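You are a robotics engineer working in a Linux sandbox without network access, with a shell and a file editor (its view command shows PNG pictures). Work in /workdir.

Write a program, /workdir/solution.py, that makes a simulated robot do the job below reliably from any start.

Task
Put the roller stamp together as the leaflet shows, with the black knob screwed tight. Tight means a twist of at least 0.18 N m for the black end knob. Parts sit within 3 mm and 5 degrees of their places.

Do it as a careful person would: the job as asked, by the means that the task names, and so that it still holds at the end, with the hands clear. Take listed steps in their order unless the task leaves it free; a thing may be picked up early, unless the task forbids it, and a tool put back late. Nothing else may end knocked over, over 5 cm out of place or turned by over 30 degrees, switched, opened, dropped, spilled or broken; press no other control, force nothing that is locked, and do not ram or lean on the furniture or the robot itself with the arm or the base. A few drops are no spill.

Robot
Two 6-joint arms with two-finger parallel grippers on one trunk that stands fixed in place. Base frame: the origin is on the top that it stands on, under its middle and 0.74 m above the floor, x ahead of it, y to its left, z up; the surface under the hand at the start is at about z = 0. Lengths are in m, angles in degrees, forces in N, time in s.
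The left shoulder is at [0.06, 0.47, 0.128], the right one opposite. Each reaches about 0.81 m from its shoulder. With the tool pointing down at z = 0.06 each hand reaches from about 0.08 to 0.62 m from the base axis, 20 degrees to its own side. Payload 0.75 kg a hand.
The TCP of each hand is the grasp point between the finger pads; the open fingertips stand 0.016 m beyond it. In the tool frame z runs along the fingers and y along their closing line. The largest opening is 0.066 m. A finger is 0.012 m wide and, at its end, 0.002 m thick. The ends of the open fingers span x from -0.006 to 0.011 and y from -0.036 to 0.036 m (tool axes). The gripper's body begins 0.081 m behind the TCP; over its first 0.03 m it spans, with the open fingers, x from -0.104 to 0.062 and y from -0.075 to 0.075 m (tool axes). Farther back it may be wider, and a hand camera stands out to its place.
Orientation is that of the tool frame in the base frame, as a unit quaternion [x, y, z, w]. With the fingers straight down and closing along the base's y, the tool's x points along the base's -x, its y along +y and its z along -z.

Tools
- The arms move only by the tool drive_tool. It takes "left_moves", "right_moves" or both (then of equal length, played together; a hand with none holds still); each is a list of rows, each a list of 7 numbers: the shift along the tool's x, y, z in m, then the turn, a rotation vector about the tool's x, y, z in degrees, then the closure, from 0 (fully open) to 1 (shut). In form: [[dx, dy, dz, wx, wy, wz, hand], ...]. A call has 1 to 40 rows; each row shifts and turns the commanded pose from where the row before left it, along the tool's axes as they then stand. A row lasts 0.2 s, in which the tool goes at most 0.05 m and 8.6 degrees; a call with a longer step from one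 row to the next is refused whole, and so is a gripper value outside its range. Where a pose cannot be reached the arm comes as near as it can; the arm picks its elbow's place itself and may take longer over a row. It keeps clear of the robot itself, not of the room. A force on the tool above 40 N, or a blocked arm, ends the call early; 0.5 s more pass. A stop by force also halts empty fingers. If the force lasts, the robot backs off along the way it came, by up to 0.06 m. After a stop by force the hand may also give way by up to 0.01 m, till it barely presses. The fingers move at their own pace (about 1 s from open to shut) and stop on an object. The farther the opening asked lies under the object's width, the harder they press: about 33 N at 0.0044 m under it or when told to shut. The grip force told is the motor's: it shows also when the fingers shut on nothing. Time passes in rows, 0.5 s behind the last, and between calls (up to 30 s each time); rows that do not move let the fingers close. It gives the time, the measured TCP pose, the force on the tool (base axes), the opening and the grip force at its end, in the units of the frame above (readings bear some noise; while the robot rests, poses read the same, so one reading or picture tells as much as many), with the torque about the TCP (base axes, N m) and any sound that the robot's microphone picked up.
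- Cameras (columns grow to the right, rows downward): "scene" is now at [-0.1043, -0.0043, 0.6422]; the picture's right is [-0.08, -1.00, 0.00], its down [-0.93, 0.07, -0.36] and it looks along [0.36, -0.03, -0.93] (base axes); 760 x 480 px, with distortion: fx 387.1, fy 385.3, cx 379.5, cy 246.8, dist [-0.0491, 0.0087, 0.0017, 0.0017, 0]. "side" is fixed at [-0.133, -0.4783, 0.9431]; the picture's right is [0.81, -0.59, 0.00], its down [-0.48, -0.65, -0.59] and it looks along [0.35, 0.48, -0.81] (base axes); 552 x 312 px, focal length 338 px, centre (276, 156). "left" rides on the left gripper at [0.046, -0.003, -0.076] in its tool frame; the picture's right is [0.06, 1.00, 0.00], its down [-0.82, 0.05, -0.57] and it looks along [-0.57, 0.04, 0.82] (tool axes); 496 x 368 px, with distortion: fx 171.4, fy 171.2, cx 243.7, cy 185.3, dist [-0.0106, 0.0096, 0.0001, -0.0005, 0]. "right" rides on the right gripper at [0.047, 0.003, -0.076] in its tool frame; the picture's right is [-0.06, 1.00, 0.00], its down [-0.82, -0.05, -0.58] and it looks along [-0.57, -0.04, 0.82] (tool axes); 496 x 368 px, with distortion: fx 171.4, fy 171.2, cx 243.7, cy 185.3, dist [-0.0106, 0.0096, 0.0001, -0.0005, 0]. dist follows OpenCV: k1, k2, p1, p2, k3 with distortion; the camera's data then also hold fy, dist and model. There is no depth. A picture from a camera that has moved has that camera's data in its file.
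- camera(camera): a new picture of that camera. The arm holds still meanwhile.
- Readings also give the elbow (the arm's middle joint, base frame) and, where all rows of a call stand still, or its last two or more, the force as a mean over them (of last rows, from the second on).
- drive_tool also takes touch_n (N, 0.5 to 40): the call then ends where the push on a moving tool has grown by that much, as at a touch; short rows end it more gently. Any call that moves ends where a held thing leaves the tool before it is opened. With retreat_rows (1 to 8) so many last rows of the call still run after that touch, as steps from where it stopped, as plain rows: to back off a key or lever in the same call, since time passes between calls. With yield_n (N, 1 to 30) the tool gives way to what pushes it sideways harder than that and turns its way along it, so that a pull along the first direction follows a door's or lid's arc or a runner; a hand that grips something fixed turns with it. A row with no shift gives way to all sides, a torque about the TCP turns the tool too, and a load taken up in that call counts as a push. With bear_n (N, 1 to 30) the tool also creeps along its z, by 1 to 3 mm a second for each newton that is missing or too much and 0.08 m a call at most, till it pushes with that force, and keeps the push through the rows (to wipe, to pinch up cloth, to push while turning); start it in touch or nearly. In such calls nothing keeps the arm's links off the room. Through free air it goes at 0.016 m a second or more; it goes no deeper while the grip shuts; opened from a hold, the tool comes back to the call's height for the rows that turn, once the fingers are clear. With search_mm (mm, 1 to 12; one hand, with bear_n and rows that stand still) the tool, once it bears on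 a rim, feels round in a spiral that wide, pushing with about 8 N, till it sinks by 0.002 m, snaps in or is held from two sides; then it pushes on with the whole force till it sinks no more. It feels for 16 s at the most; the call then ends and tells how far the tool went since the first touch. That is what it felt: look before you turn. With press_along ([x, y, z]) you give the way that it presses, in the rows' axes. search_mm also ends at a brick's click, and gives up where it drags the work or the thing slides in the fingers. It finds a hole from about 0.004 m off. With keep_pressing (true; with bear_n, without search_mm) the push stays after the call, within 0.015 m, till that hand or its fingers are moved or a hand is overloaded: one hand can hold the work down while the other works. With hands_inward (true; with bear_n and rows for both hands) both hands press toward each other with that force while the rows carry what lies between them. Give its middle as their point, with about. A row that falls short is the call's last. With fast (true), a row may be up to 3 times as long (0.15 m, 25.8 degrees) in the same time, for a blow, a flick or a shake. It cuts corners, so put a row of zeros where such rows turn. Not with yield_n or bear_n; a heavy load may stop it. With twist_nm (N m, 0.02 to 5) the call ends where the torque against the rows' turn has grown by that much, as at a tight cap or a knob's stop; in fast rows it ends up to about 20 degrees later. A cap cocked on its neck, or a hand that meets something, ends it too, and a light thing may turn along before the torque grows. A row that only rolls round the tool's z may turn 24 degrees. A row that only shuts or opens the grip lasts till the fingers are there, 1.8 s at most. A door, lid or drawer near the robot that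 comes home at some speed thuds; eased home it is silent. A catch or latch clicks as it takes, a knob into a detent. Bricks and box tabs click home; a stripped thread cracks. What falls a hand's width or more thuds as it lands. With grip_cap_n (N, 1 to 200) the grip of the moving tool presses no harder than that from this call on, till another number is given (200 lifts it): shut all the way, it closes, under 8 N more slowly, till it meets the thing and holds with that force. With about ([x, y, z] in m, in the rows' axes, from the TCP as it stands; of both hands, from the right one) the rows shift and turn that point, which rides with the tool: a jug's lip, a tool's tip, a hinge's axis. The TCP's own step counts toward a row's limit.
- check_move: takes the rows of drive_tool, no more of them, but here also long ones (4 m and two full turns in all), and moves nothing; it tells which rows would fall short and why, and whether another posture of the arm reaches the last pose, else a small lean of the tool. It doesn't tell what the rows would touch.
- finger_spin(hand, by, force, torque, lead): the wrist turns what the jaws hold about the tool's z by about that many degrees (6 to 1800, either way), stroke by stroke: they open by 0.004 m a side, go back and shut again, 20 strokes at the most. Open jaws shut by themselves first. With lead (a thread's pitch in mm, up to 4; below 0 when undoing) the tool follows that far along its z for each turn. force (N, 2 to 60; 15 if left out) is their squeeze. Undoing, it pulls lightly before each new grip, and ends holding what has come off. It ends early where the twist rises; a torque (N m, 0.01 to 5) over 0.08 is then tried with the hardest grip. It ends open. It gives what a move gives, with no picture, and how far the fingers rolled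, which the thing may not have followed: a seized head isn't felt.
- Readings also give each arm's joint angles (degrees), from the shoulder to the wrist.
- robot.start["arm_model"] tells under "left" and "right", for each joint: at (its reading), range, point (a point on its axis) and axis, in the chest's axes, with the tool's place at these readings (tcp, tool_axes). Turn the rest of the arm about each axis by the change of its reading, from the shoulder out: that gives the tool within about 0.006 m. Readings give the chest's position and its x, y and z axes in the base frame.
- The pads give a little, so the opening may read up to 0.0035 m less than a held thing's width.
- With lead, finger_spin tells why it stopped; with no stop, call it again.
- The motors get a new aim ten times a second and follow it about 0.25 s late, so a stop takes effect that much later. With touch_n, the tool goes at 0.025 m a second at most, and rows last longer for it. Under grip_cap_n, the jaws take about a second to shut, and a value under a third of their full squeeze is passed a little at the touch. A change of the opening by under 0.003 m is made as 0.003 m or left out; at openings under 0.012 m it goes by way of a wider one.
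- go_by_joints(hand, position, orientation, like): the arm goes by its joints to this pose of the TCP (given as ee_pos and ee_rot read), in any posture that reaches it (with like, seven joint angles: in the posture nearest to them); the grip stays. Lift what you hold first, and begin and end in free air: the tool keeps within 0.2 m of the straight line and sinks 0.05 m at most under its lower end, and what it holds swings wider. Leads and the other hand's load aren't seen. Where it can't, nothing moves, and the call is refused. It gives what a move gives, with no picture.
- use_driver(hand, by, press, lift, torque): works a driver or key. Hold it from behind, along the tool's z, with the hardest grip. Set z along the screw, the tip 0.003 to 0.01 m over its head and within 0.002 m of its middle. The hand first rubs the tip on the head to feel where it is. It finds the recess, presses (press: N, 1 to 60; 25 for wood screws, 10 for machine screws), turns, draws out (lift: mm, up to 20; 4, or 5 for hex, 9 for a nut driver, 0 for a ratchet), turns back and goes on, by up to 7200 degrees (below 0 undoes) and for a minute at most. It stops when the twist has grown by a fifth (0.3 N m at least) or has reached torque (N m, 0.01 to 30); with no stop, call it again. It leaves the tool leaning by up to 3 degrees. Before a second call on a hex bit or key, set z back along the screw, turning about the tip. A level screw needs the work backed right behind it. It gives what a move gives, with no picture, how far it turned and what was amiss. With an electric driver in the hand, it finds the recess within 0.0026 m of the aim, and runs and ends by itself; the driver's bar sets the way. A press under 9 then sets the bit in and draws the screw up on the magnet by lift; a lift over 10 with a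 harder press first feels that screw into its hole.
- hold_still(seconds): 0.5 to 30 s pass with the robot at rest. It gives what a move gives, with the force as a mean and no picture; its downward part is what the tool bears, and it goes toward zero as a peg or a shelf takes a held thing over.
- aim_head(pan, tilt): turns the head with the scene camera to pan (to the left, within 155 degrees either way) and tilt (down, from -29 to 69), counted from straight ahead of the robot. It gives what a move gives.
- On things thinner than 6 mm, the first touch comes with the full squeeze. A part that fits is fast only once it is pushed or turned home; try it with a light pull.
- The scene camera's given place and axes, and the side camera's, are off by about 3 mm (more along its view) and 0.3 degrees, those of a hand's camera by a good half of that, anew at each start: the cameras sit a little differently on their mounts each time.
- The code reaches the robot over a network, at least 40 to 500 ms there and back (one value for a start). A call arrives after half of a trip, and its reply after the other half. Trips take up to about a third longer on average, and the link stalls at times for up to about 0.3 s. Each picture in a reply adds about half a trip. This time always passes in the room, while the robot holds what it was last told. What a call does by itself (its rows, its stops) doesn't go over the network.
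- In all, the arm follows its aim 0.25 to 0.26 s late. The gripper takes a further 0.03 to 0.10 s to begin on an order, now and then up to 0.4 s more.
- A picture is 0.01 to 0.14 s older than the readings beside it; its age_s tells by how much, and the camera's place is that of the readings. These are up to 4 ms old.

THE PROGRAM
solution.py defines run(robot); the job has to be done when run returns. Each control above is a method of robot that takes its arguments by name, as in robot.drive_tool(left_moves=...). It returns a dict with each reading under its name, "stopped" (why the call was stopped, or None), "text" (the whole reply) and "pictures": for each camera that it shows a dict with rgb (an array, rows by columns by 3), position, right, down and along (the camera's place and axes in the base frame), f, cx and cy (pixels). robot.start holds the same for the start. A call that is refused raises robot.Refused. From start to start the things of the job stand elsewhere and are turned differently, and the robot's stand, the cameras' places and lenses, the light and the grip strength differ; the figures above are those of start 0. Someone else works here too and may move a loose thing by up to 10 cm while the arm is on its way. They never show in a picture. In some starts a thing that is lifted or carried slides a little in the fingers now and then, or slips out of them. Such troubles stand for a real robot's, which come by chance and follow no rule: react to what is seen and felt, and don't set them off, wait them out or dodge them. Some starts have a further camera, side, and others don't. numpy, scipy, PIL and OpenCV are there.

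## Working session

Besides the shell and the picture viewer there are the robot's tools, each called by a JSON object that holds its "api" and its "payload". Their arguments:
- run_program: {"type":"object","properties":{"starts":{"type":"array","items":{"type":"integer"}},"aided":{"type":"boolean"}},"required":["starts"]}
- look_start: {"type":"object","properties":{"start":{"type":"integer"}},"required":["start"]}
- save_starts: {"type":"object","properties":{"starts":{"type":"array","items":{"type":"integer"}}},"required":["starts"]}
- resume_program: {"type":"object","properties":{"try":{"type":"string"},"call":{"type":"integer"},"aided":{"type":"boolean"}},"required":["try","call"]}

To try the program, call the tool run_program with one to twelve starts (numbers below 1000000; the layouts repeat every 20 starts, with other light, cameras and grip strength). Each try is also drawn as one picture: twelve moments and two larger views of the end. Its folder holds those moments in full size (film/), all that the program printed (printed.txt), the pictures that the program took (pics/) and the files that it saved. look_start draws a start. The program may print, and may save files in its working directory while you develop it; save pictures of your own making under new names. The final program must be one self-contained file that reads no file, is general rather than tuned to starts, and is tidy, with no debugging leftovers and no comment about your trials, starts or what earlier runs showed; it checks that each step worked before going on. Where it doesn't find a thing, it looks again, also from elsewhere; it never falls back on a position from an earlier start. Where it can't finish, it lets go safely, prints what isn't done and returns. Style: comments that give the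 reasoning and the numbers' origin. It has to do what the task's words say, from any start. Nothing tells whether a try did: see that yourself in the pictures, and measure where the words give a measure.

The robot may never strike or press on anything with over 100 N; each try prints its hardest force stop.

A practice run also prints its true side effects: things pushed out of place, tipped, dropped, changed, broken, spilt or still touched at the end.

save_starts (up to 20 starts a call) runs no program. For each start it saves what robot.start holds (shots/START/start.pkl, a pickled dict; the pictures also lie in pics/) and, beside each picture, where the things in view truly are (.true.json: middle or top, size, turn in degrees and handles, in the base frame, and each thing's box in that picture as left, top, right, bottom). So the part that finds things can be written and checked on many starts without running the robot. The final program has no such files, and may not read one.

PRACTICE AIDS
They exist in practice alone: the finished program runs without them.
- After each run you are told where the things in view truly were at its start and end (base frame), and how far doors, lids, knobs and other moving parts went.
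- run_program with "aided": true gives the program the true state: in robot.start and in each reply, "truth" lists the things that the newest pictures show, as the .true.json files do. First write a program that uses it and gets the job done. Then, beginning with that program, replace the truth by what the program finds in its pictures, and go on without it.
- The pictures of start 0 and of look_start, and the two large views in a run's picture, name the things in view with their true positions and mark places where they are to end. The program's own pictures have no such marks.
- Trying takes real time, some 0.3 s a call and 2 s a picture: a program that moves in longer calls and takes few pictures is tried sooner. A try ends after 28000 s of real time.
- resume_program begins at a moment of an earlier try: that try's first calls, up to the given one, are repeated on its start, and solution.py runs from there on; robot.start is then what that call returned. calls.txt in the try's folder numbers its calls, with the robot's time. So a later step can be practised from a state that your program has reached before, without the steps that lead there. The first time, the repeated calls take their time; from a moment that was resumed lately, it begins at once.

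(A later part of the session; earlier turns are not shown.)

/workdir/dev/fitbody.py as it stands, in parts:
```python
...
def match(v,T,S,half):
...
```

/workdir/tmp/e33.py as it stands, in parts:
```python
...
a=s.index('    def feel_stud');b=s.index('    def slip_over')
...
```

{"api": "run_program", "payload": {"starts": [210,211,212,213,214,215,216,217,218,219], "aided": false}}

```text
start 210: the program ran to its end; ended at 931 s after 595 calls; force stops 0; side effects: none; picture: runs/036_start210/film.png
truly, at the start (base frame, m): roller stamp body middle [0.175, -0.02, 0.036], turned -40.0 degrees; teal dot wheel middle [0.124, 0.286, 0.015], turned 22.0 degrees; white spacer middle [0.228, -0.285, 0.013], turned -26.0 degrees; yellow star wheel middle [0.272, 0.223, 0.015], turned -100.0 degrees; white spacer middle [0.155, -0.329, 0.013], turned 112.0 degrees; pink heart wheel middle [0.266, 0.145, 0.013], turned 53.0 degrees; side plate middle [0.265, -0.172, 0.02], turned 58.0 degrees; black end knob middle [0.13, -0.213, 0.017], turned 33.0 degrees; wheel board middle [0.216, 0.232, 0.005], turned -77.0 degrees; spacer board middle [0.213, -0.224, 0.009], turned -71.0 degrees
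truly, at the end (base frame, m): roller stamp body middle [0.215, 0.017, 0.036], turned -102.0 degrees; teal dot wheel middle [0.206, -0.03, 0.01], turned 13.0 degrees; white spacer middle [0.206, -0.03, 0.02], turned 49.0 degrees; yellow star wheel middle [0.205, -0.03, 0.03], turned 46.0 degrees; white spacer middle [0.205, -0.03, 0.04], turned -47.0 degrees; pink heart wheel middle [0.205, -0.03, 0.05], turned -147.0 degrees; side plate middle [0.211, -0.002, 0.059], turned -102.0 degrees; black end knob middle [0.205, -0.03, 0.07], turned 174.0 degrees; wheel board middle [0.216, 0.232, 0.005], turned -77.0 degrees; spacer board middle [0.213, -0.223, 0.009], turned -71.0 degrees
Done: the stamp is together, and the knob took 0.28 N m.

start 211: the program ran to its end; ended at 856 s after 623 calls; force stops 0; side effects: none; picture: runs/036_start211/film.png
truly, at the start (base frame, m): roller stamp body middle [0.262, 0.017, 0.036], turned -8.0 degrees; teal dot wheel middle [0.357, 0.204, 0.012], turned 170.0 degrees; white spacer middle [0.35, -0.217, 0.011], turned 44.0 degrees; yellow star wheel middle [0.307, 0.306, 0.015], turned 160.0 degrees; white spacer middle [0.209, -0.269, 0.013], turned -79.0 degrees; pink heart wheel middle [0.253, 0.221, 0.015], turned 97.0 degrees; side plate middle [0.281, -0.203, 0.017], turned 79.0 degrees; black end knob middle [0.284, -0.333, 0.017], turned 148.0 degrees; wheel board middle [0.247, 0.283, 0.005], turned -77.0 degrees; spacer board middle [0.262, -0.254, 0.009], turned -79.0 degrees; roller stamp leaflet middle [0.507, -0.041, 0.133], turned -91.0 degrees
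truly, at the end (base frame, m): roller stamp body middle [0.213, 0.016, 0.036], turned -100.0 degrees; teal dot wheel middle [0.205, -0.032, 0.01], turned -73.0 degrees; white spacer middle [0.205, -0.032, 0.04], turned -24.0 degrees; yellow star wheel middle [0.205, -0.032, 0.03], turned -104.0 degrees; white spacer middle [0.205, -0.032, 0.02], turned -61.0 degrees; pink heart wheel middle [0.205, -0.032, 0.05], turned -144.0 degrees; side plate middle [0.21, -0.003, 0.059], turned 79.0 degrees; black end knob middle [0.205, -0.032, 0.07], turned -168.0 degrees; wheel board middle [0.247, 0.283, 0.005], turned -77.0 degrees; spacer board middle [0.262, -0.251, 0.009], turned -79.0 degrees
Done: the stamp is together, and the knob took 0.26 N m.

start 212: the program ran to its end; ended at 825 s after 596 calls; force stops 0; side effects: none; picture: runs/036_start212/film.png
truly, at the start (base frame, m): roller stamp body middle [0.137, -0.062, 0.036], turned -148.0 degrees; teal dot wheel middle [0.177, 0.174, 0.015], turned 130.0 degrees; white spacer middle [0.173, -0.288, 0.013], turned 61.0 degrees; yellow star wheel middle [0.26, 0.334, 0.015], turned -97.0 degrees; white spacer middle [0.203, -0.194, 0.013], turned -78.0 degrees; pink heart wheel middle [0.127, 0.3, 0.015], turned 129.0 degrees; side plate middle [0.246, -0.177, 0.012], turned -116.0 degrees; black end knob middle [0.154, -0.208, 0.017], turned -54.0 degrees; spacer board middle [0.238, -0.225, 0.009], turned -88.0 degrees; wheel board middle [0.219, 0.268, 0.005], turned -79.0 degrees
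truly, at the end (base frame, m): roller stamp body middle [0.222, 0.013, 0.036], turned -98.0 degrees; teal dot wheel middle [0.216, -0.035, 0.01], turned -99.0 degrees; white spacer middle [0.216, -0.035, 0.02], turned 108.0 degrees; yellow star wheel middle [0.216, -0.035, 0.03], turned -21.0 degrees; white spacer middle [0.216, -0.035, 0.04], turned -12.0 degrees; pink heart wheel middle [0.216, -0.035, 0.05], turned 125.0 degrees; side plate middle [0.22, -0.007, 0.059], turned -99.0 degrees; black end knob middle [0.216, -0.035, 0.07], turned -175.0 degrees; wheel board middle [0.218, 0.268, 0.005], turned -78.0 degrees; spacer board middle [0.24, -0.226, 0.009], turned -88.0 degrees
Done: the stamp is together, and the knob took 0.26 N m.

start 213: the program ran to its end; ended at 880 s after 641 calls; force stops 0; side effects: none; picture: runs/036_start213/film.png
truly, at the start (base frame, m): roller stamp body middle [0.205, -0.043, 0.036], turned 87.0 degrees; teal dot wheel middle [0.299, 0.145, 0.015], turned 29.0 degrees; white spacer middle [0.173, -0.286, 0.013], turned 33.0 degrees; yellow star wheel middle [0.347, 0.262, 0.013], turned 2.0 degrees; white spacer middle [0.301, -0.362, 0.013], turned 128.0 degrees; pink heart wheel middle [0.194, 0.147, 0.015], turned 66.0 degrees; side plate middle [0.29, -0.24, 0.019], turned -25.0 degrees; black end knob middle [0.247, -0.337, 0.017], turned 96.0 degrees; spacer board middle [0.251, -0.281, 0.009], turned -84.0 degrees; roller stamp leaflet middle [0.472, -0.158, 0.133], turned -91.0 degrees; wheel board middle [0.237, 0.197, 0.005], turned -100.0 degrees
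truly, at the end (base frame, m): roller stamp body middle [0.223, 0.016, 0.036], turned -95.0 degrees; teal dot wheel middle [0.219, -0.032, 0.01], turned -168.0 degrees; white spacer middle [0.219, -0.032, 0.02], turned 177.0 degrees; yellow star wheel middle [0.219, -0.032, 0.03], turned 83.0 degrees; white spacer middle [0.219, -0.032, 0.04], turned 91.0 degrees; pink heart wheel middle [0.219, -0.032, 0.05], turned -125.0 degrees; side plate middle [0.222, -0.003, 0.059], turned 85.0 degrees; black end knob middle [0.219, -0.032, 0.07], turned -82.0 degrees; spacer board middle [0.25, -0.282, 0.009], turned -84.0 degrees; roller stamp leaflet middle [0.472, -0.158, 0.133], turned -91.0 degrees; wheel board middle [0.237, 0.197, 0.005], turned -100.0 degrees
Done: the stamp is together, and the knob took 0.28 N m.

start 214: the program ran to its end; ended at 1058 s after 732 calls; force stops 0; side effects: none; picture: runs/036_start214/film.png
truly, at the start (base frame, m): roller stamp body middle [0.173, 0.008, 0.036], turned -71.0 degrees; teal dot wheel middle [0.168, 0.155, 0.015], turned 126.0 degrees; white spacer middle [0.097, -0.306, 0.013], turned 97.0 degrees; yellow star wheel middle [0.112, 0.268, 0.015], turned 64.0 degrees; white spacer middle [0.178, -0.152, 0.011], turned -141.0 degrees; pink heart wheel middle [0.07, 0.188, 0.015], turned -3.0 degrees; side plate middle [0.268, -0.261, 0.01], turned 170.0 degrees; black end knob middle [0.18, -0.254, 0.017], turned -177.0 degrees; bearing board middle [0.4, 0.41, 0.689], turned -90.0 degrees; spacer board middle [0.169, -0.246, 0.009], turned -92.0 degrees; brass bearing block middle [0.325, 0.33, 0.696], turned -93.0 degrees
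truly, at the end (base frame, m): roller stamp body middle [0.214, 0.017, 0.036], turned -100.0 degrees; teal dot wheel middle [0.205, -0.031, 0.01], turned -144.0 degrees; white spacer middle [0.206, -0.031, 0.02], turned -51.0 degrees; yellow star wheel middle [0.205, -0.031, 0.03], turned 162.0 degrees; white spacer middle [0.206, -0.031, 0.04], turned -163.0 degrees; pink heart wheel middle [0.206, -0.03, 0.05], turned 130.0 degrees; side plate middle [0.211, -0.003, 0.059], turned 81.0 degrees; black end knob middle [0.206, -0.03, 0.07], turned 7.0 degrees; spacer board middle [0.168, -0.246, 0.009], turned -92.0 degrees; wheel board middle [0.153, 0.197, 0.005], turned -80.0 degrees
Mishap: the right hand was stopped: stopped in row 7 (right hand): the held thing left the tool; the commanded pose is now the measured one.
Done: the stamp is together, and the knob took 0.33 N m.

start 215: the program ran to its end; ended at 982 s after 692 calls; force stops 0; side effects: none; picture: runs/036_start215/film.png
truly, at the start (base frame, m): roller stamp body middle [0.236, 0.054, 0.036], turned 51.0 degrees; teal dot wheel middle [0.282, 0.215, 0.015], turned 77.0 degrees; white spacer middle [0.132, -0.156, 0.013], turned -121.0 degrees; yellow star wheel middle [0.183, 0.381, 0.015], turned -79.0 degrees; white spacer middle [0.195, -0.203, 0.013], turned -140.0 degrees; pink heart wheel middle [0.136, 0.284, 0.015], turned -21.0 degrees; side plate middle [0.313, -0.175, 0.016], turned -12.0 degrees; black end knob middle [0.203, -0.11, 0.017], turned 64.0 degrees; wheel board middle [0.222, 0.308, 0.005], turned -96.0 degrees; spacer board middle [0.231, -0.15, 0.009], turned -60.0 degrees; roller stamp leaflet middle [0.472, -0.087, 0.133], turned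 -90.0 degrees
truly, at the end (base frame, m): roller stamp body middle [0.2, 0.037, 0.036], turned -99.0 degrees; teal dot wheel middle [0.192, -0.011, 0.01], turned 44.0 degrees; white spacer middle [0.192, -0.01, 0.04], turned -62.0 degrees; yellow star wheel middle [0.192, -0.011, 0.03], turned -29.0 degrees; white spacer middle [0.192, -0.01, 0.02], turned -123.0 degrees; pink heart wheel middle [0.192, -0.01, 0.05], turned 1.0 degrees; side plate middle [0.196, 0.019, 0.059], turned -99.0 degrees; black end knob middle [0.192, -0.01, 0.07], turned 135.0 degrees; wheel board middle [0.219, 0.306, 0.005], turned -97.0 degrees; spacer board middle [0.23, -0.147, 0.009], turned -62.0 degrees; roller stamp leaflet middle [0.472, -0.087, 0.133], turned -90.0 degrees
Done: the stamp is together, and the knob took 0.27 N m.

start 216: the program ran to its end; ended at 1021 s after 707 calls; force stops 0; side effects: none; picture: runs/036_start216/film.png
truly, at the start (base frame, m): roller stamp body middle [0.27, 0.058, 0.036], turned 51.0 degrees; teal dot wheel middle [0.183, 0.258, 0.015], turned -18.0 degrees; white spacer middle [0.235, -0.181, 0.013], turned -163.0 degrees; yellow star wheel middle [0.271, 0.327, 0.015], turned 145.0 degrees; white spacer middle [0.164, -0.263, 0.012], turned -27.0 degrees; pink heart wheel middle [0.196, 0.342, 0.015], turned 82.0 degrees; side plate middle [0.337, -0.194, 0.014], turned -144.0 degrees; black end knob middle [0.272, -0.093, 0.012], turned -25.0 degrees; roller stamp leaflet middle [0.53, 0.022, 0.133], turned -91.0 degrees; spacer board middle [0.238, -0.192, 0.009], turned -112.0 degrees; wheel board middle [0.268, 0.317, 0.005], turned -94.0 degrees
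truly, at the end (base frame, m): roller stamp body middle [0.219, 0.027, 0.036], turned -101.0 degrees; teal dot wheel middle [0.21, -0.02, 0.01], turned 31.0 degrees; white spacer middle [0.209, -0.02, 0.02], turned -162.0 degrees; yellow star wheel middle [0.209, -0.02, 0.03], turned -118.0 degrees; white spacer middle [0.209, -0.02, 0.04], turned -176.0 degrees; pink heart wheel middle [0.209, -0.02, 0.05], turned 27.0 degrees; side plate middle [0.214, 0.008, 0.059], turned -101.0 degrees; black end knob middle [0.21, -0.02, 0.07], turned -34.0 degrees; wheel board middle [0.268, 0.322, 0.005], turned -95.0 degrees; spacer board middle [0.234, -0.189, 0.009], turned -113.0 degrees
Done: the stamp is together, and the knob took 0.28 N m.

start 217: the program ran to its end; ended at 910 s after 642 calls; force stops 0; side effects: none; picture: runs/036_start217/film.png
truly, at the start (base frame, m): roller stamp body middle [0.177, -0.089, 0.036], turned -141.0 degrees; teal dot wheel middle [0.235, 0.106, 0.015], turned -105.0 degrees; white spacer middle [0.212, -0.235, 0.013], turned -91.0 degrees; yellow star wheel middle [0.129, 0.089, 0.012], turned -101.0 degrees; white spacer middle [0.222, -0.296, 0.013], turned -12.0 degrees; pink heart wheel middle [0.13, 0.203, 0.015], turned -141.0 degrees; side plate middle [0.22, -0.224, 0.02], turned -68.0 degrees; black end knob middle [0.285, -0.346, 0.017], turned -111.0 degrees; spacer board middle [0.223, -0.285, 0.009], turned -91.0 degrees; roller stamp leaflet middle [0.459, -0.049, 0.133], turned -90.0 degrees; wheel board middle [0.205, 0.19, 0.005], turned -90.0 degrees
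truly, at the end (base frame, m): roller stamp body middle [0.217, -0.007, 0.036], turned -97.0 degrees; teal dot wheel middle [0.211, -0.054, 0.01], turned 62.0 degrees; yellow star wheel middle [0.211, -0.054, 0.03], turned 85.0 degrees; white spacer middle [0.212, -0.054, 0.02], turned 162.0 degrees; pink heart wheel middle [0.212, -0.054, 0.05], turned 50.0 degrees; side plate middle [0.216, -0.026, 0.059], turned 83.0 degrees; black end knob middle [0.211, -0.054, 0.07], turned -149.0 degrees; spacer board middle [0.222, -0.284, 0.009], turned -91.0 degrees; wheel board middle [0.205, 0.19, 0.005], turned -90.0 degrees; roller stamp leaflet middle [0.459, -0.049, 0.133], turned -90.0 degrees
Looking for something in the way: the second spacer isn't to be found.
Done: the stamp is together, and the knob took 0.32 N m.

start 218: the program ran to its end; ended at 1015 s after 699 calls; force stops 0; side effects: none; picture: runs/036_start218/film.png
truly, at the start (base frame, m): roller stamp body middle [0.246, -0.038, 0.036], turned -99.0 degrees; teal dot wheel middle [0.239, 0.334, 0.015], turned 41.0 degrees; white spacer middle [0.212, -0.248, 0.013], turned -176.0 degrees; yellow star wheel middle [0.372, 0.317, 0.012], turned 45.0 degrees; white spacer middle [0.364, -0.326, 0.004], turned 7.0 degrees; pink heart wheel middle [0.33, 0.213, 0.015], turned -130.0 degrees; side plate middle [0.284, -0.194, 0.01], turned 49.0 degrees; black end knob middle [0.201, -0.299, 0.017], turned -102.0 degrees; wheel board middle [0.261, 0.261, 0.005], turned -99.0 degrees; spacer board middle [0.237, -0.286, 0.009], turned -100.0 degrees
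truly, at the end (base frame, m): roller stamp body middle [0.214, 0.014, 0.036], turned -99.0 degrees; teal dot wheel middle [0.206, -0.034, 0.01], turned 106.0 degrees; white spacer middle [0.206, -0.034, 0.02], turned -161.0 degrees; yellow star wheel middle [0.206, -0.034, 0.03], turned -144.0 degrees; pink heart wheel middle [0.206, -0.034, 0.05], turned 13.0 degrees; side plate middle [0.211, -0.006, 0.059], turned -99.0 degrees; black end knob middle [0.206, -0.034, 0.07], turned -12.0 degrees; spacer board middle [0.234, -0.284, 0.009], turned -99.0 degrees; wheel board middle [0.261, 0.26, 0.005], turned -99.0 degrees
Mishap: the yellow wheel doesn't sit in the fingers.
Mishap: the second spacer doesn't sit in the fingers.
Done: the stamp is together, and the knob took 0.27 N m.

start 219: the program ran to its end; ended at 1143 s after 665 calls; force stops 0; side effects: none; picture: runs/036_start219/film.png
truly, at the start (base frame, m): roller stamp body middle [0.17, 0.05, 0.036], turned 167.0 degrees; teal dot wheel middle [0.243, 0.225, 0.015], turned 85.0 degrees; white spacer middle [0.314, -0.258, 0.01], turned 168.0 degrees; yellow star wheel middle [0.232, 0.333, 0.015], turned 43.0 degrees; white spacer middle [0.135, -0.192, 0.013], turned -60.0 degrees; pink heart wheel middle [0.147, 0.299, 0.015], turned 121.0 degrees; side plate middle [0.257, -0.106, 0.015], turned -63.0 degrees; black end knob middle [0.121, -0.283, 0.011], turned -149.0 degrees; roller stamp leaflet middle [0.467, 0.038, 0.133], turned -87.0 degrees; spacer board middle [0.204, -0.183, 0.009], turned -79.0 degrees; wheel board middle [0.205, 0.248, 0.005], turned -87.0 degrees
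truly, at the end (base frame, m): roller stamp body middle [0.218, 0.028, 0.036], turned -99.0 degrees; teal dot wheel middle [0.211, -0.019, 0.01], turned 87.0 degrees; yellow star wheel middle [0.211, -0.019, 0.03], turned 104.0 degrees; white spacer middle [0.211, -0.019, 0.02], turned -57.0 degrees; pink heart wheel middle [0.211, -0.019, 0.05], turned 124.0 degrees; side plate middle [0.215, 0.009, 0.059], turned 80.0 degrees; black end knob middle [0.211, -0.019, 0.07], turned -46.0 degrees; wheel board middle [0.2, 0.255, 0.005], turned -85.0 degrees; spacer board middle [0.204, -0.183, 0.009], turned -79.0 degrees
Done: the stamp is together, and the knob took 0.29 N m.
```

View /workdir/runs/036_start218/film.png

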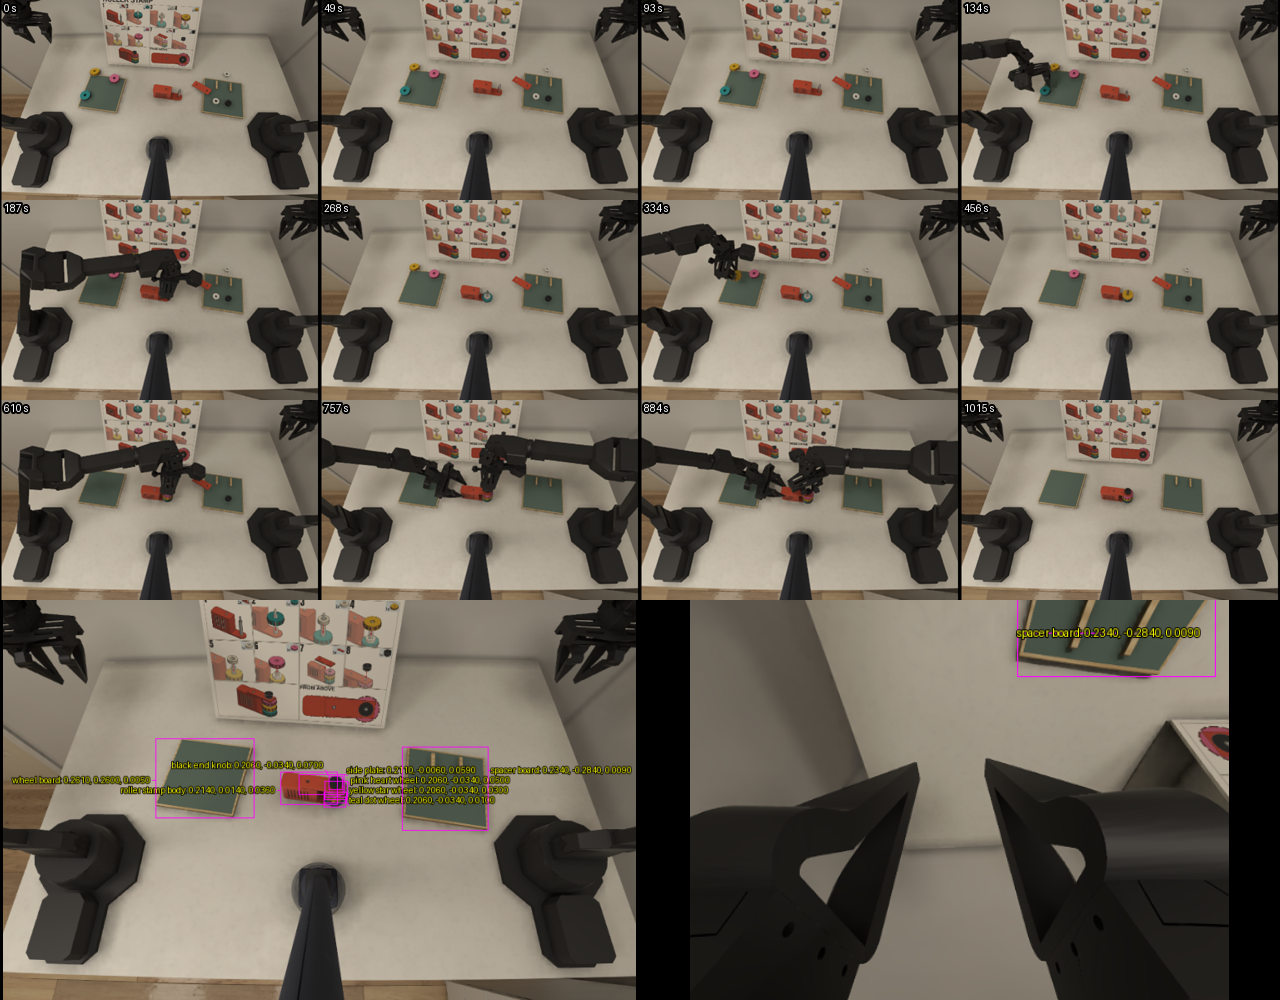

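```bash
cd /workdir; cp solution.py tmp/final_036.py; ls runs/036_start218 runs/036_start218/film; ls runs/036_start218/pics | tail -8; for s in 210 211 212 213 214 215 216 217 218 219; do echo == $s; cat runs/036_start$s/printed.txt | cut -c1-220; done; tail -5 runs/036_start218/calls.txt | cut -c1-300
```

```text
runs/036_start218:
calls.txt
film
film.png
pics
printed.txt
solution.py

runs/036_start218/film:
00_0s.png
01_49s.png
02_93s.png
03_134s.png
04_187s.png
05_268s.png
06_334s.png
07_456s.png
08_610s.png
09_757s.png
10_884s.png
11_1015s.png
715_right.json
715_right.png
720_right.json
720_right.png
726_right.json
726_right.png
748_right.json
748_right.png
== 210
Done: the stamp is together, and the knob took 0.28 N m.
== 211
Done: the stamp is together, and the knob took 0.26 N m.
== 212
Done: the stamp is together, and the knob took 0.26 N m.
== 213
Done: the stamp is together, and the knob took 0.28 N m.
== 214
Mishap: the right hand was stopped: stopped in row 7 (right hand): the held thing left the tool; the commanded pose is now the measured one.
Done: the stamp is together, and the knob took 0.33 N m.
== 215
Done: the stamp is together, and the knob took 0.27 N m.
== 216
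Done: the stamp is together, and the knob took 0.28 N m.
== 217
Looking for something in the way: the second spacer isn't to be found.
Done: the stamp is together, and the knob took 0.32 N m.
== 218
Mishap: the yellow wheel doesn't sit in the fingers.
Mishap: the second spacer doesn't sit in the fingers.
Done: the stamp is together, and the knob took 0.27 N m.
== 219
Done: the stamp is together, and the knob took 0.29 N m.
695 1007.5 s drive_tool
696 1007.8 s camera
697 1009.1 s drive_tool
698 1010.2 s drive_tool
699 1014.6 s drive_tool
```

```bash
cd /workdir && cat > dev/ends.py <<'EOF'
import sys,glob,re,cv2,numpy as np
run=sys.argv[1]
tiles=[]
for d in sorted(glob.glob(f'/workdir/runs/{run}_start*')):
    f=sorted(glob.glob(d+'/pics/*_right.png')+glob.glob(d+'/pics/*_left.png'),key=lambda p:int(re.match(r'\d+',p.split('/')[-1]).group()))[-1]
    im=cv2.imread(f)
    b,g,r=[im[...,i].astype(float) for i in range(3)]
    m=(r>1.7*g)&(r>60); m[:, :60]=0
    n,l,st,c=cv2.connectedComponentsWithStats(m.astype(np.uint8)); k=1+np.argmax(st[1:,4]); cx,cy=c[k].astype(int)
    im=cv2.copyMakeBorder(im,130,130,130,130,cv2.BORDER_CONSTANT)[cy+130-80:cy+130+80,cx+130-120:cx+130+120]
    im=cv2.resize(im,None,fx=1.8,fy=1.8,interpolation=cv2.INTER_CUBIC); cv2.putText(im,d.split('start')[-1],(4,18),0,0.6,(0,255,255),2)
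    tiles.append(im)
while len(tiles)%3: tiles.append(0*tiles[0])
cv2.imwrite('/workdir/tmp/a.png',np.vstack([np.hstack(tiles[i:i+3]) for i in range(0,len(tiles),3)]))
EOF
python dev/ends.py 036
```

```text
(no output)
```

View /workdir/tmp/a.png

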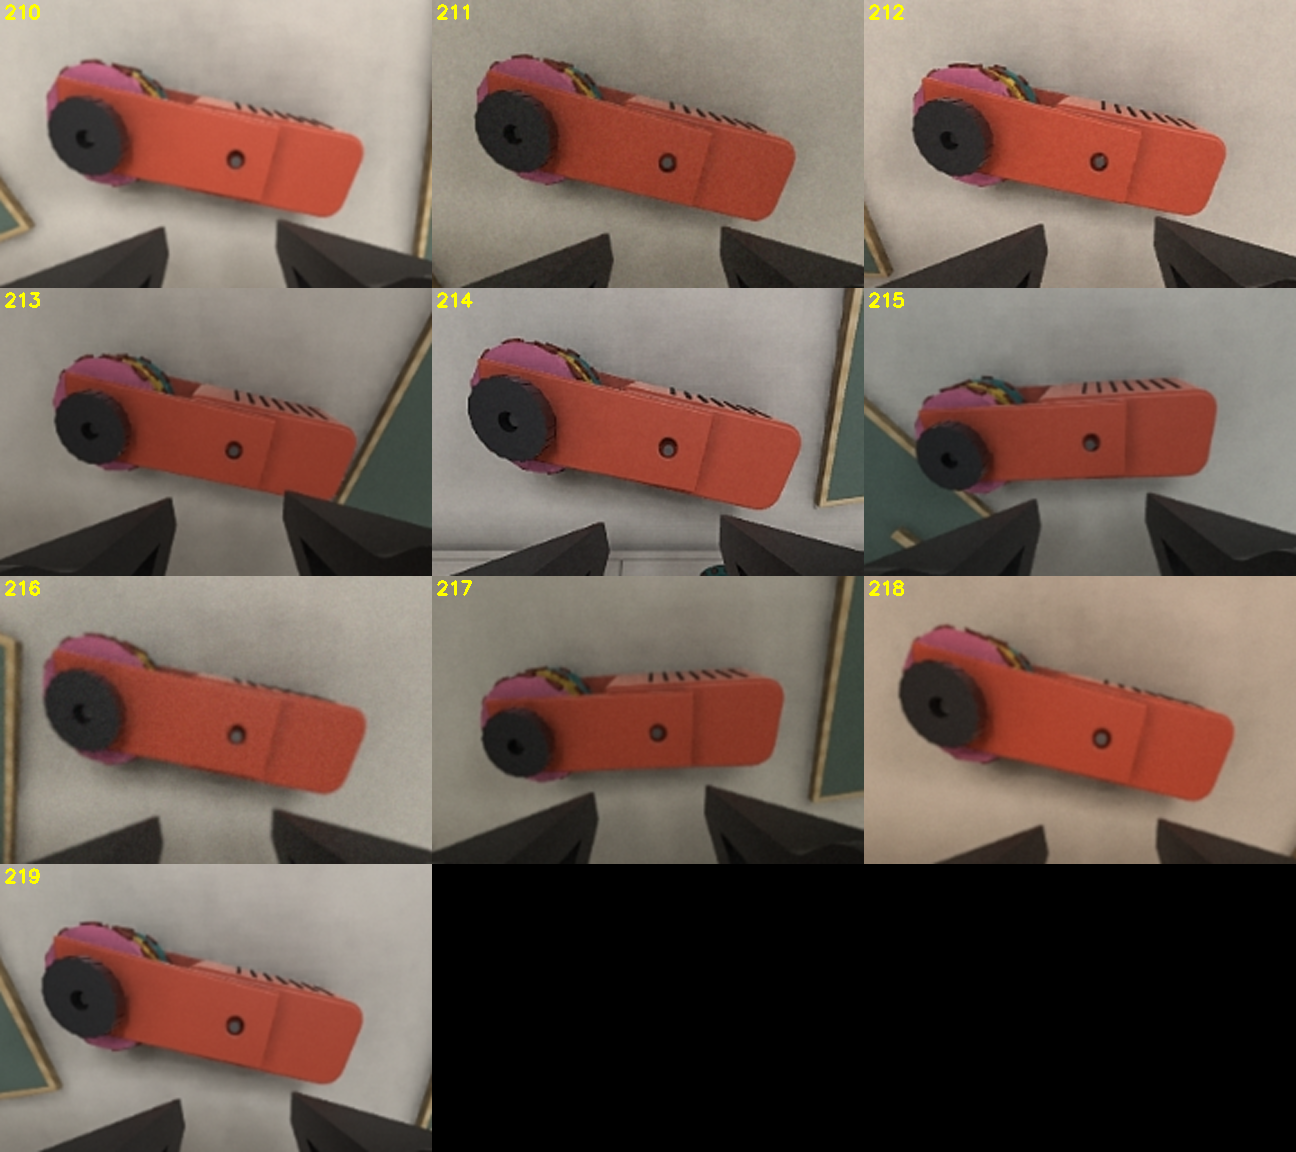

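{"api": "run_program", "payload": {"starts": [300,301,302,303,304,305,306,307,308,309], "aided": false}}

```text
start 300: the program ran to its end; ended at 1014 s after 617 calls; force stops 0; side effects: none; picture: runs/037_start300/film.png
truly, at the start (base frame, m): roller stamp body middle [0.267, 0.052, 0.036], turned -32.0 degrees; teal dot wheel middle [0.351, 0.267, 0.015], turned -30.0 degrees; white spacer middle [0.171, -0.209, 0.013], turned -77.0 degrees; yellow star wheel middle [0.267, 0.265, 0.015], turned 95.0 degrees; white spacer middle [0.185, -0.273, 0.013], turned -63.0 degrees; pink heart wheel middle [0.177, 0.303, 0.014], turned -147.0 degrees; side plate middle [0.297, -0.158, 0.019], turned 108.0 degrees; black end knob middle [0.294, -0.268, 0.017], turned -13.0 degrees; roller stamp leaflet middle [0.485, -0.017, 0.133], turned -88.0 degrees; spacer board middle [0.242, -0.193, 0.009], turned -82.0 degrees; wheel board middle [0.268, 0.234, 0.005], turned -94.0 degrees
truly, at the end (base frame, m): roller stamp body middle [0.213, 0.028, 0.036], turned -100.0 degrees; teal dot wheel middle [0.205, -0.019, 0.01], turned -37.0 degrees; white spacer middle [0.205, -0.019, 0.02], turned -94.0 degrees; yellow star wheel middle [0.206, -0.02, 0.03], turned -161.0 degrees; white spacer middle [0.205, -0.02, 0.04], turned 8.0 degrees; pink heart wheel middle [0.205, -0.02, 0.05], turned 134.0 degrees; side plate middle [0.211, 0.009, 0.059], turned 81.0 degrees; black end knob middle [0.205, -0.019, 0.07], turned -111.0 degrees; wheel board middle [0.272, 0.236, 0.005], turned -92.0 degrees; spacer board middle [0.244, -0.192, 0.009], turned -82.0 degrees
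Done: the stamp is together, and the knob took 0.29 N m.

start 301: the program ran to its end; ended at 881 s after 632 calls; force stops 0; side effects: none; picture: runs/037_start301/film.png
truly, at the start (base frame, m): roller stamp body middle [0.187, 0.054, 0.036], turned -142.0 degrees; teal dot wheel middle [0.203, 0.326, 0.014], turned -66.0 degrees; white spacer middle [0.274, -0.16, 0.01], turned 66.0 degrees; yellow star wheel middle [0.337, 0.296, 0.015], turned 105.0 degrees; white spacer middle [0.297, -0.254, 0.013], turned -113.0 degrees; pink heart wheel middle [0.217, 0.189, 0.015], turned -140.0 degrees; side plate middle [0.201, -0.217, 0.012], turned 59.0 degrees; black end knob middle [0.181, -0.332, 0.017], turned -66.0 degrees; spacer board middle [0.254, -0.256, 0.009], turned -94.0 degrees; roller stamp leaflet middle [0.519, -0.103, 0.133], turned -90.0 degrees; wheel board middle [0.262, 0.225, 0.005], turned -95.0 degrees
truly, at the end (base frame, m): roller stamp body middle [0.221, 0.013, 0.036], turned -99.0 degrees; teal dot wheel middle [0.214, -0.035, 0.01], turned -100.0 degrees; white spacer middle [0.214, -0.034, 0.04], turned -101.0 degrees; yellow star wheel middle [0.213, -0.035, 0.03], turned -162.0 degrees; white spacer middle [0.214, -0.035, 0.02], turned -90.0 degrees; pink heart wheel middle [0.214, -0.034, 0.05], turned -16.0 degrees; side plate middle [0.218, -0.007, 0.059], turned -99.0 degrees; black end knob middle [0.214, -0.034, 0.07], turned 175.0 degrees; spacer board middle [0.254, -0.256, 0.009], turned -94.0 degrees; wheel board middle [0.262, 0.225, 0.005], turned -95.0 degrees; roller stamp leaflet middle [0.519, -0.103, 0.133], turned -90.0 degrees
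Done: the stamp is together, and the knob took 0.30 N m.

start 302: the program ran to its end; ended at 975 s after 746 calls; force stops 0; side effects: none; picture: runs/037_start302/film.png
truly, at the start (base frame, m): roller stamp body middle [0.186, 0.035, 0.036], turned 102.0 degrees; teal dot wheel middle [0.219, 0.206, 0.014], turned 115.0 degrees; white spacer middle [0.242, -0.281, 0.013], turned 21.0 degrees; yellow star wheel middle [0.293, 0.232, 0.015], turned -171.0 degrees; white spacer middle [0.118, -0.271, 0.013], turned 134.0 degrees; pink heart wheel middle [0.185, 0.336, 0.015], turned -17.0 degrees; side plate middle [0.193, -0.141, 0.012], turned -144.0 degrees; black end knob middle [0.154, -0.226, 0.017], turned 83.0 degrees; spacer board middle [0.205, -0.193, 0.009], turned -97.0 degrees; wheel board middle [0.216, 0.302, 0.005], turned -78.0 degrees
truly, at the end (base frame, m): roller stamp body middle [0.214, 0.03, 0.036], turned -102.0 degrees; teal dot wheel middle [0.204, -0.018, 0.01], turned 90.0 degrees; white spacer middle [0.204, -0.017, 0.04], turned 41.0 degrees; yellow star wheel middle [0.204, -0.017, 0.03], turned -78.0 degrees; white spacer middle [0.204, -0.018, 0.02], turned 170.0 degrees; pink heart wheel middle [0.204, -0.017, 0.05], turned -68.0 degrees; side plate middle [0.211, 0.011, 0.059], turned -102.0 degrees; black end knob middle [0.204, -0.017, 0.07], turned 76.0 degrees; wheel board middle [0.216, 0.302, 0.005], turned -78.0 degrees; spacer board middle [0.205, -0.193, 0.009], turned -97.0 degrees
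Mishap: the side plate doesn't sit in the fingers.
Done: the stamp is together, and the knob took 0.29 N m.

start 303: the program ran to its end; ended at 954 s after 620 calls; force stops 0; side effects: none; picture: runs/037_start303/film.png
truly, at the start (base frame, m): roller stamp body middle [0.163, -0.046, 0.036], turned -125.0 degrees; teal dot wheel middle [0.24, 0.143, 0.015], turned -173.0 degrees; white spacer middle [0.21, -0.21, 0.013], turned -147.0 degrees; yellow star wheel middle [0.165, 0.263, 0.015], turned 140.0 degrees; white spacer middle [0.268, -0.371, 0.013], turned -11.0 degrees; pink heart wheel middle [0.139, 0.178, 0.015], turned 113.0 degrees; side plate middle [0.116, -0.27, 0.01], turned -51.0 degrees; black end knob middle [0.214, -0.309, 0.017], turned 75.0 degrees; spacer board middle [0.214, -0.286, 0.009], turned -86.0 degrees; wheel board middle [0.224, 0.194, 0.005], turned -88.0 degrees
truly, at the end (base frame, m): roller stamp body middle [0.219, 0.02, 0.036], turned -101.0 degrees; teal dot wheel middle [0.21, -0.028, 0.01], turned -154.0 degrees; white spacer middle [0.21, -0.028, 0.02], turned -121.0 degrees; yellow star wheel middle [0.21, -0.028, 0.03], turned -120.0 degrees; white spacer middle [0.21, -0.028, 0.04], turned 56.0 degrees; pink heart wheel middle [0.21, -0.028, 0.05], turned -108.0 degrees; side plate middle [0.215, 0.001, 0.059], turned -101.0 degrees; black end knob middle [0.21, -0.027, 0.07], turned -76.0 degrees; spacer board middle [0.214, -0.287, 0.009], turned -86.0 degrees; wheel board middle [0.224, 0.194, 0.005], turned -88.0 degrees
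Done: the stamp is together, and the knob took 0.28 N m.

start 304: the program ran to its end; ended at 938 s after 706 calls; force stops 0; side effects: none; picture: runs/037_start304/film.png
truly, at the start (base frame, m): roller stamp body middle [0.246, -0.053, 0.036], turned -19.0 degrees; teal dot wheel middle [0.208, 0.317, 0.015], turned 73.0 degrees; white spacer middle [0.34, -0.178, 0.013], turned 150.0 degrees; yellow star wheel middle [0.362, 0.213, 0.012], turned 166.0 degrees; white spacer middle [0.343, -0.23, 0.013], turned -175.0 degrees; pink heart wheel middle [0.209, 0.135, 0.012], turned 27.0 degrees; side plate middle [0.199, -0.191, 0.012], turned 108.0 degrees; black end knob middle [0.355, -0.302, 0.012], turned 71.0 degrees; spacer board middle [0.268, -0.22, 0.009], turned -107.0 degrees; wheel board middle [0.263, 0.231, 0.005], turned -95.0 degrees; roller stamp leaflet middle [0.498, -0.044, 0.133], turned -90.0 degrees
truly, at the end (base frame, m): roller stamp body middle [0.22, 0.022, 0.036], turned -99.0 degrees; teal dot wheel middle [0.212, -0.026, 0.01], turned -99.0 degrees; white spacer middle [0.212, -0.026, 0.02], turned 161.0 degrees; yellow star wheel middle [0.212, -0.025, 0.03], turned -48.0 degrees; white spacer middle [0.212, -0.026, 0.04], turned -177.0 degrees; pink heart wheel middle [0.213, -0.025, 0.05], turned 107.0 degrees; side plate middle [0.217, 0.003, 0.059], turned -99.0 degrees; black end knob middle [0.212, -0.025, 0.07], turned 173.0 degrees; wheel board middle [0.263, 0.231, 0.005], turned -95.0 degrees; spacer board middle [0.269, -0.219, 0.009], turned -108.0 degrees
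Mishap: the pink wheel is no longer where it was.
Done: the stamp is together, and the knob took 0.27 N m.

start 305: the program ran to its end; ended at 1021 s after 735 calls; force stops 0; side effects: none; picture: runs/037_start305/film.png
truly, at the start (base frame, m): roller stamp body middle [0.163, 0.024, 0.036], turned 29.0 degrees; teal dot wheel middle [0.253, 0.254, 0.013], turned 26.0 degrees; white spacer middle [0.169, -0.327, 0.013], turned 85.0 degrees; yellow star wheel middle [0.181, 0.174, 0.013], turned -174.0 degrees; white spacer middle [0.08, -0.299, 0.011], turned -168.0 degrees; pink heart wheel middle [0.228, 0.321, 0.015], turned 170.0 degrees; side plate middle [0.164, -0.152, 0.012], turned 94.0 degrees; black end knob middle [0.248, -0.169, 0.012], turned -71.0 degrees; roller stamp leaflet middle [0.41, -0.072, 0.133], turned -88.0 degrees; spacer board middle [0.16, -0.241, 0.009], turned -71.0 degrees; wheel board middle [0.154, 0.266, 0.005], turned -82.0 degrees
truly, at the end (base frame, m): roller stamp body middle [0.223, 0.025, 0.036], turned -103.0 degrees; teal dot wheel middle [0.213, -0.023, 0.01], turned 89.0 degrees; white spacer middle [0.213, -0.023, 0.02], turned -19.0 degrees; yellow star wheel middle [0.212, -0.023, 0.03], turned -46.0 degrees; white spacer middle [0.212, -0.023, 0.04], turned 103.0 degrees; pink heart wheel middle [0.212, -0.023, 0.05], turned -28.0 degrees; side plate middle [0.219, 0.006, 0.059], turned 77.0 degrees; black end knob middle [0.212, -0.022, 0.07], turned 153.0 degrees; spacer board middle [0.162, -0.247, 0.009], turned -71.0 degrees; wheel board middle [0.154, 0.267, 0.005], turned -82.0 degrees; roller stamp leaflet middle [0.41, -0.072, 0.133], turned -88.0 degrees
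Mishap: the left hand was stopped: stopped in row 21 (left hand): the held thing left the tool; the commanded pose is now the measured one.
Mishap: the right hand was stopped: stopped in row 4 (right hand): the held thing left the tool; the commanded pose is now the measured one.
Done: the stamp is together, and the knob took 0.27 N m.

start 306: the program ran to its end; ended at 859 s after 628 calls; force stops 0; side effects: none; picture: runs/037_start306/film.png
truly, at the start (base frame, m): roller stamp body middle [0.281, -0.018, 0.036], turned -40.0 degrees; teal dot wheel middle [0.184, 0.145, 0.014], turned -7.0 degrees; white spacer middle [0.324, -0.322, 0.009], turned -117.0 degrees; yellow star wheel middle [0.193, 0.305, 0.015], turned 109.0 degrees; white spacer middle [0.26, -0.264, 0.013], turned 85.0 degrees; pink heart wheel middle [0.323, 0.246, 0.015], turned -10.0 degrees; side plate middle [0.338, -0.171, 0.008], turned -83.0 degrees; black end knob middle [0.196, -0.363, 0.008], turned -140.0 degrees; wheel board middle [0.241, 0.233, 0.005], turned -96.0 degrees; spacer board middle [0.243, -0.231, 0.009], turned -83.0 degrees
truly, at the end (base frame, m): roller stamp body middle [0.213, 0.019, 0.036], turned -101.0 degrees; teal dot wheel middle [0.204, -0.028, 0.01], turned 85.0 degrees; yellow star wheel middle [0.204, -0.028, 0.03], turned 4.0 degrees; white spacer middle [0.204, -0.028, 0.02], turned 112.0 degrees; pink heart wheel middle [0.204, -0.028, 0.05], turned 172.0 degrees; side plate middle [0.21, 0.0, 0.059], turned -101.0 degrees; black end knob middle [0.204, -0.028, 0.07], turned -139.0 degrees; wheel board middle [0.241, 0.233, 0.005], turned -96.0 degrees; spacer board middle [0.24, -0.227, 0.009], turned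 -83.0 degrees
Done: the stamp is together, and the knob took 0.27 N m.

start 307: the program ran to its end; ended at 1083 s after 650 calls; force stops 0; side effects: none; picture: runs/037_start307/film.png
truly, at the start (base frame, m): roller stamp body middle [0.215, 0.048, 0.036], turned -26.0 degrees; teal dot wheel middle [0.335, 0.2, 0.015], turned -87.0 degrees; white spacer middle [0.219, -0.334, 0.013], turned 38.0 degrees; yellow star wheel middle [0.189, 0.164, 0.015], turned 87.0 degrees; white spacer middle [0.281, -0.194, 0.013], turned 136.0 degrees; pink heart wheel middle [0.167, 0.316, 0.015], turned -176.0 degrees; side plate middle [0.341, -0.246, 0.019], turned -92.0 degrees; black end knob middle [0.269, -0.29, 0.017], turned 158.0 degrees; spacer board middle [0.274, -0.262, 0.009], turned -98.0 degrees; wheel board middle [0.257, 0.256, 0.005], turned -82.0 degrees
truly, at the end (base frame, m): roller stamp body middle [0.222, 0.012, 0.036], turned -100.0 degrees; teal dot wheel middle [0.214, -0.035, 0.01], turned 105.0 degrees; white spacer middle [0.215, -0.035, 0.04], turned 107.0 degrees; yellow star wheel middle [0.214, -0.035, 0.03], turned -66.0 degrees; white spacer middle [0.214, -0.035, 0.02], turned 159.0 degrees; pink heart wheel middle [0.215, -0.035, 0.05], turned 95.0 degrees; side plate middle [0.219, -0.006, 0.059], turned 81.0 degrees; black end knob middle [0.214, -0.035, 0.07], turned -35.0 degrees; spacer board middle [0.283, -0.26, 0.009], turned -97.0 degrees; wheel board middle [0.257, 0.256, 0.005], turned -82.0 degrees
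Done: the stamp is together, and the knob took 0.27 N m.

start 308: the program ran to its end; ended at 866 s after 629 calls; force stops 0; side effects: none; picture: runs/037_start308/film.png
truly, at the start (base frame, m): roller stamp body middle [0.227, -0.037, 0.036], turned 105.0 degrees; teal dot wheel middle [0.193, 0.314, 0.015], turned -74.0 degrees; white spacer middle [0.258, -0.302, 0.013], turned 147.0 degrees; yellow star wheel middle [0.337, 0.161, 0.015], turned -100.0 degrees; white spacer middle [0.168, -0.298, 0.01], turned 165.0 degrees; pink heart wheel middle [0.258, 0.17, 0.015], turned 171.0 degrees; side plate middle [0.249, -0.237, 0.012], turned -165.0 degrees; black end knob middle [0.302, -0.154, 0.017], turned -49.0 degrees; spacer board middle [0.266, -0.235, 0.009], turned -91.0 degrees; wheel board middle [0.264, 0.228, 0.005], turned -94.0 degrees
truly, at the end (base frame, m): roller stamp body middle [0.223, 0.017, 0.036], turned -99.0 degrees; teal dot wheel middle [0.216, -0.03, 0.01], turned -126.0 degrees; white spacer middle [0.215, -0.03, 0.02], turned -152.0 degrees; yellow star wheel middle [0.216, -0.03, 0.03], turned 15.0 degrees; white spacer middle [0.215, -0.03, 0.04], turned 23.0 degrees; pink heart wheel middle [0.215, -0.03, 0.05], turned -25.0 degrees; side plate middle [0.22, -0.002, 0.059], turned -98.0 degrees; black end knob middle [0.215, -0.03, 0.07], turned 95.0 degrees; spacer board middle [0.266, -0.235, 0.009], turned -91.0 degrees; wheel board middle [0.259, 0.228, 0.005], turned -95.0 degrees
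Mishap: the right hand was stopped: stopped in row 7 (right hand): the held thing left the tool; the commanded pose is now the measured one.
Done: the stamp is together, and the knob took 0.32 N m.

start 309: the program ran to its end; ended at 810 s after 599 calls; force stops 0; side effects: none; picture: runs/037_start309/film.png
truly, at the start (base frame, m): roller stamp body middle [0.211, -0.006, 0.036], turned 4.0 degrees; teal dot wheel middle [0.2, 0.205, 0.015], turned -15.0 degrees; white spacer middle [0.306, -0.282, 0.013], turned -45.0 degrees; yellow star wheel middle [0.152, 0.315, 0.015], turned 168.0 degrees; white spacer middle [0.304, -0.123, 0.013], turned -138.0 degrees; pink heart wheel middle [0.127, 0.213, 0.015], turned -170.0 degrees; side plate middle [0.237, -0.106, 0.01], turned -89.0 degrees; black end knob middle [0.211, -0.222, 0.017], turned -117.0 degrees; roller stamp leaflet middle [0.467, 0.125, 0.133], turned -92.0 degrees; spacer board middle [0.241, -0.206, 0.009], turned -88.0 degrees; wheel board middle [0.207, 0.262, 0.005], turned -87.0 degrees
truly, at the end (base frame, m): roller stamp body middle [0.22, 0.038, 0.036], turned -100.0 degrees; teal dot wheel middle [0.212, -0.009, 0.01], turned 105.0 degrees; white spacer middle [0.212, -0.01, 0.04], turned -2.0 degrees; yellow star wheel middle [0.212, -0.01, 0.03], turned 157.0 degrees; white spacer middle [0.212, -0.01, 0.02], turned -160.0 degrees; pink heart wheel middle [0.212, -0.01, 0.05], turned -36.0 degrees; side plate middle [0.218, 0.019, 0.059], turned -100.0 degrees; black end knob middle [0.212, -0.009, 0.07], turned 129.0 degrees; wheel board middle [0.207, 0.262, 0.005], turned -87.0 degrees; spacer board middle [0.238, -0.209, 0.009], turned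 -88.0 degrees; roller stamp leaflet middle [0.467, 0.125, 0.133], turned -92.0 degrees
Done: the stamp is together, and the knob took 0.27 N m.
```

```bash
cd /workdir && python dev/ends.py 037 && cmp solution.py runs/037_start305/solution.py && cmp solution.py runs/036_start210/solution.py && echo same; for d in 037_start305 037_start308 036_start214; do echo == $d; grep -n -iE "stop|left the|thud" runs/$d/calls.txt | cut -c1-200 | head; grep -n -E "aim_head" runs/$d/calls.txt | cut -c1-100; done
```

```text
same
== 037_start305
3:3 4.5 s aim_head
67:67 128.5 s aim_head
205:205 307.6 s aim_head
212:212 324.4 s aim_head
== 037_start308
3:3 4.7 s aim_head
362:362 486.9 s aim_head
== 036_start214
3:3 4.1 s aim_head
442:442 624.0 s aim_head
451:451 650.9 s aim_head
```

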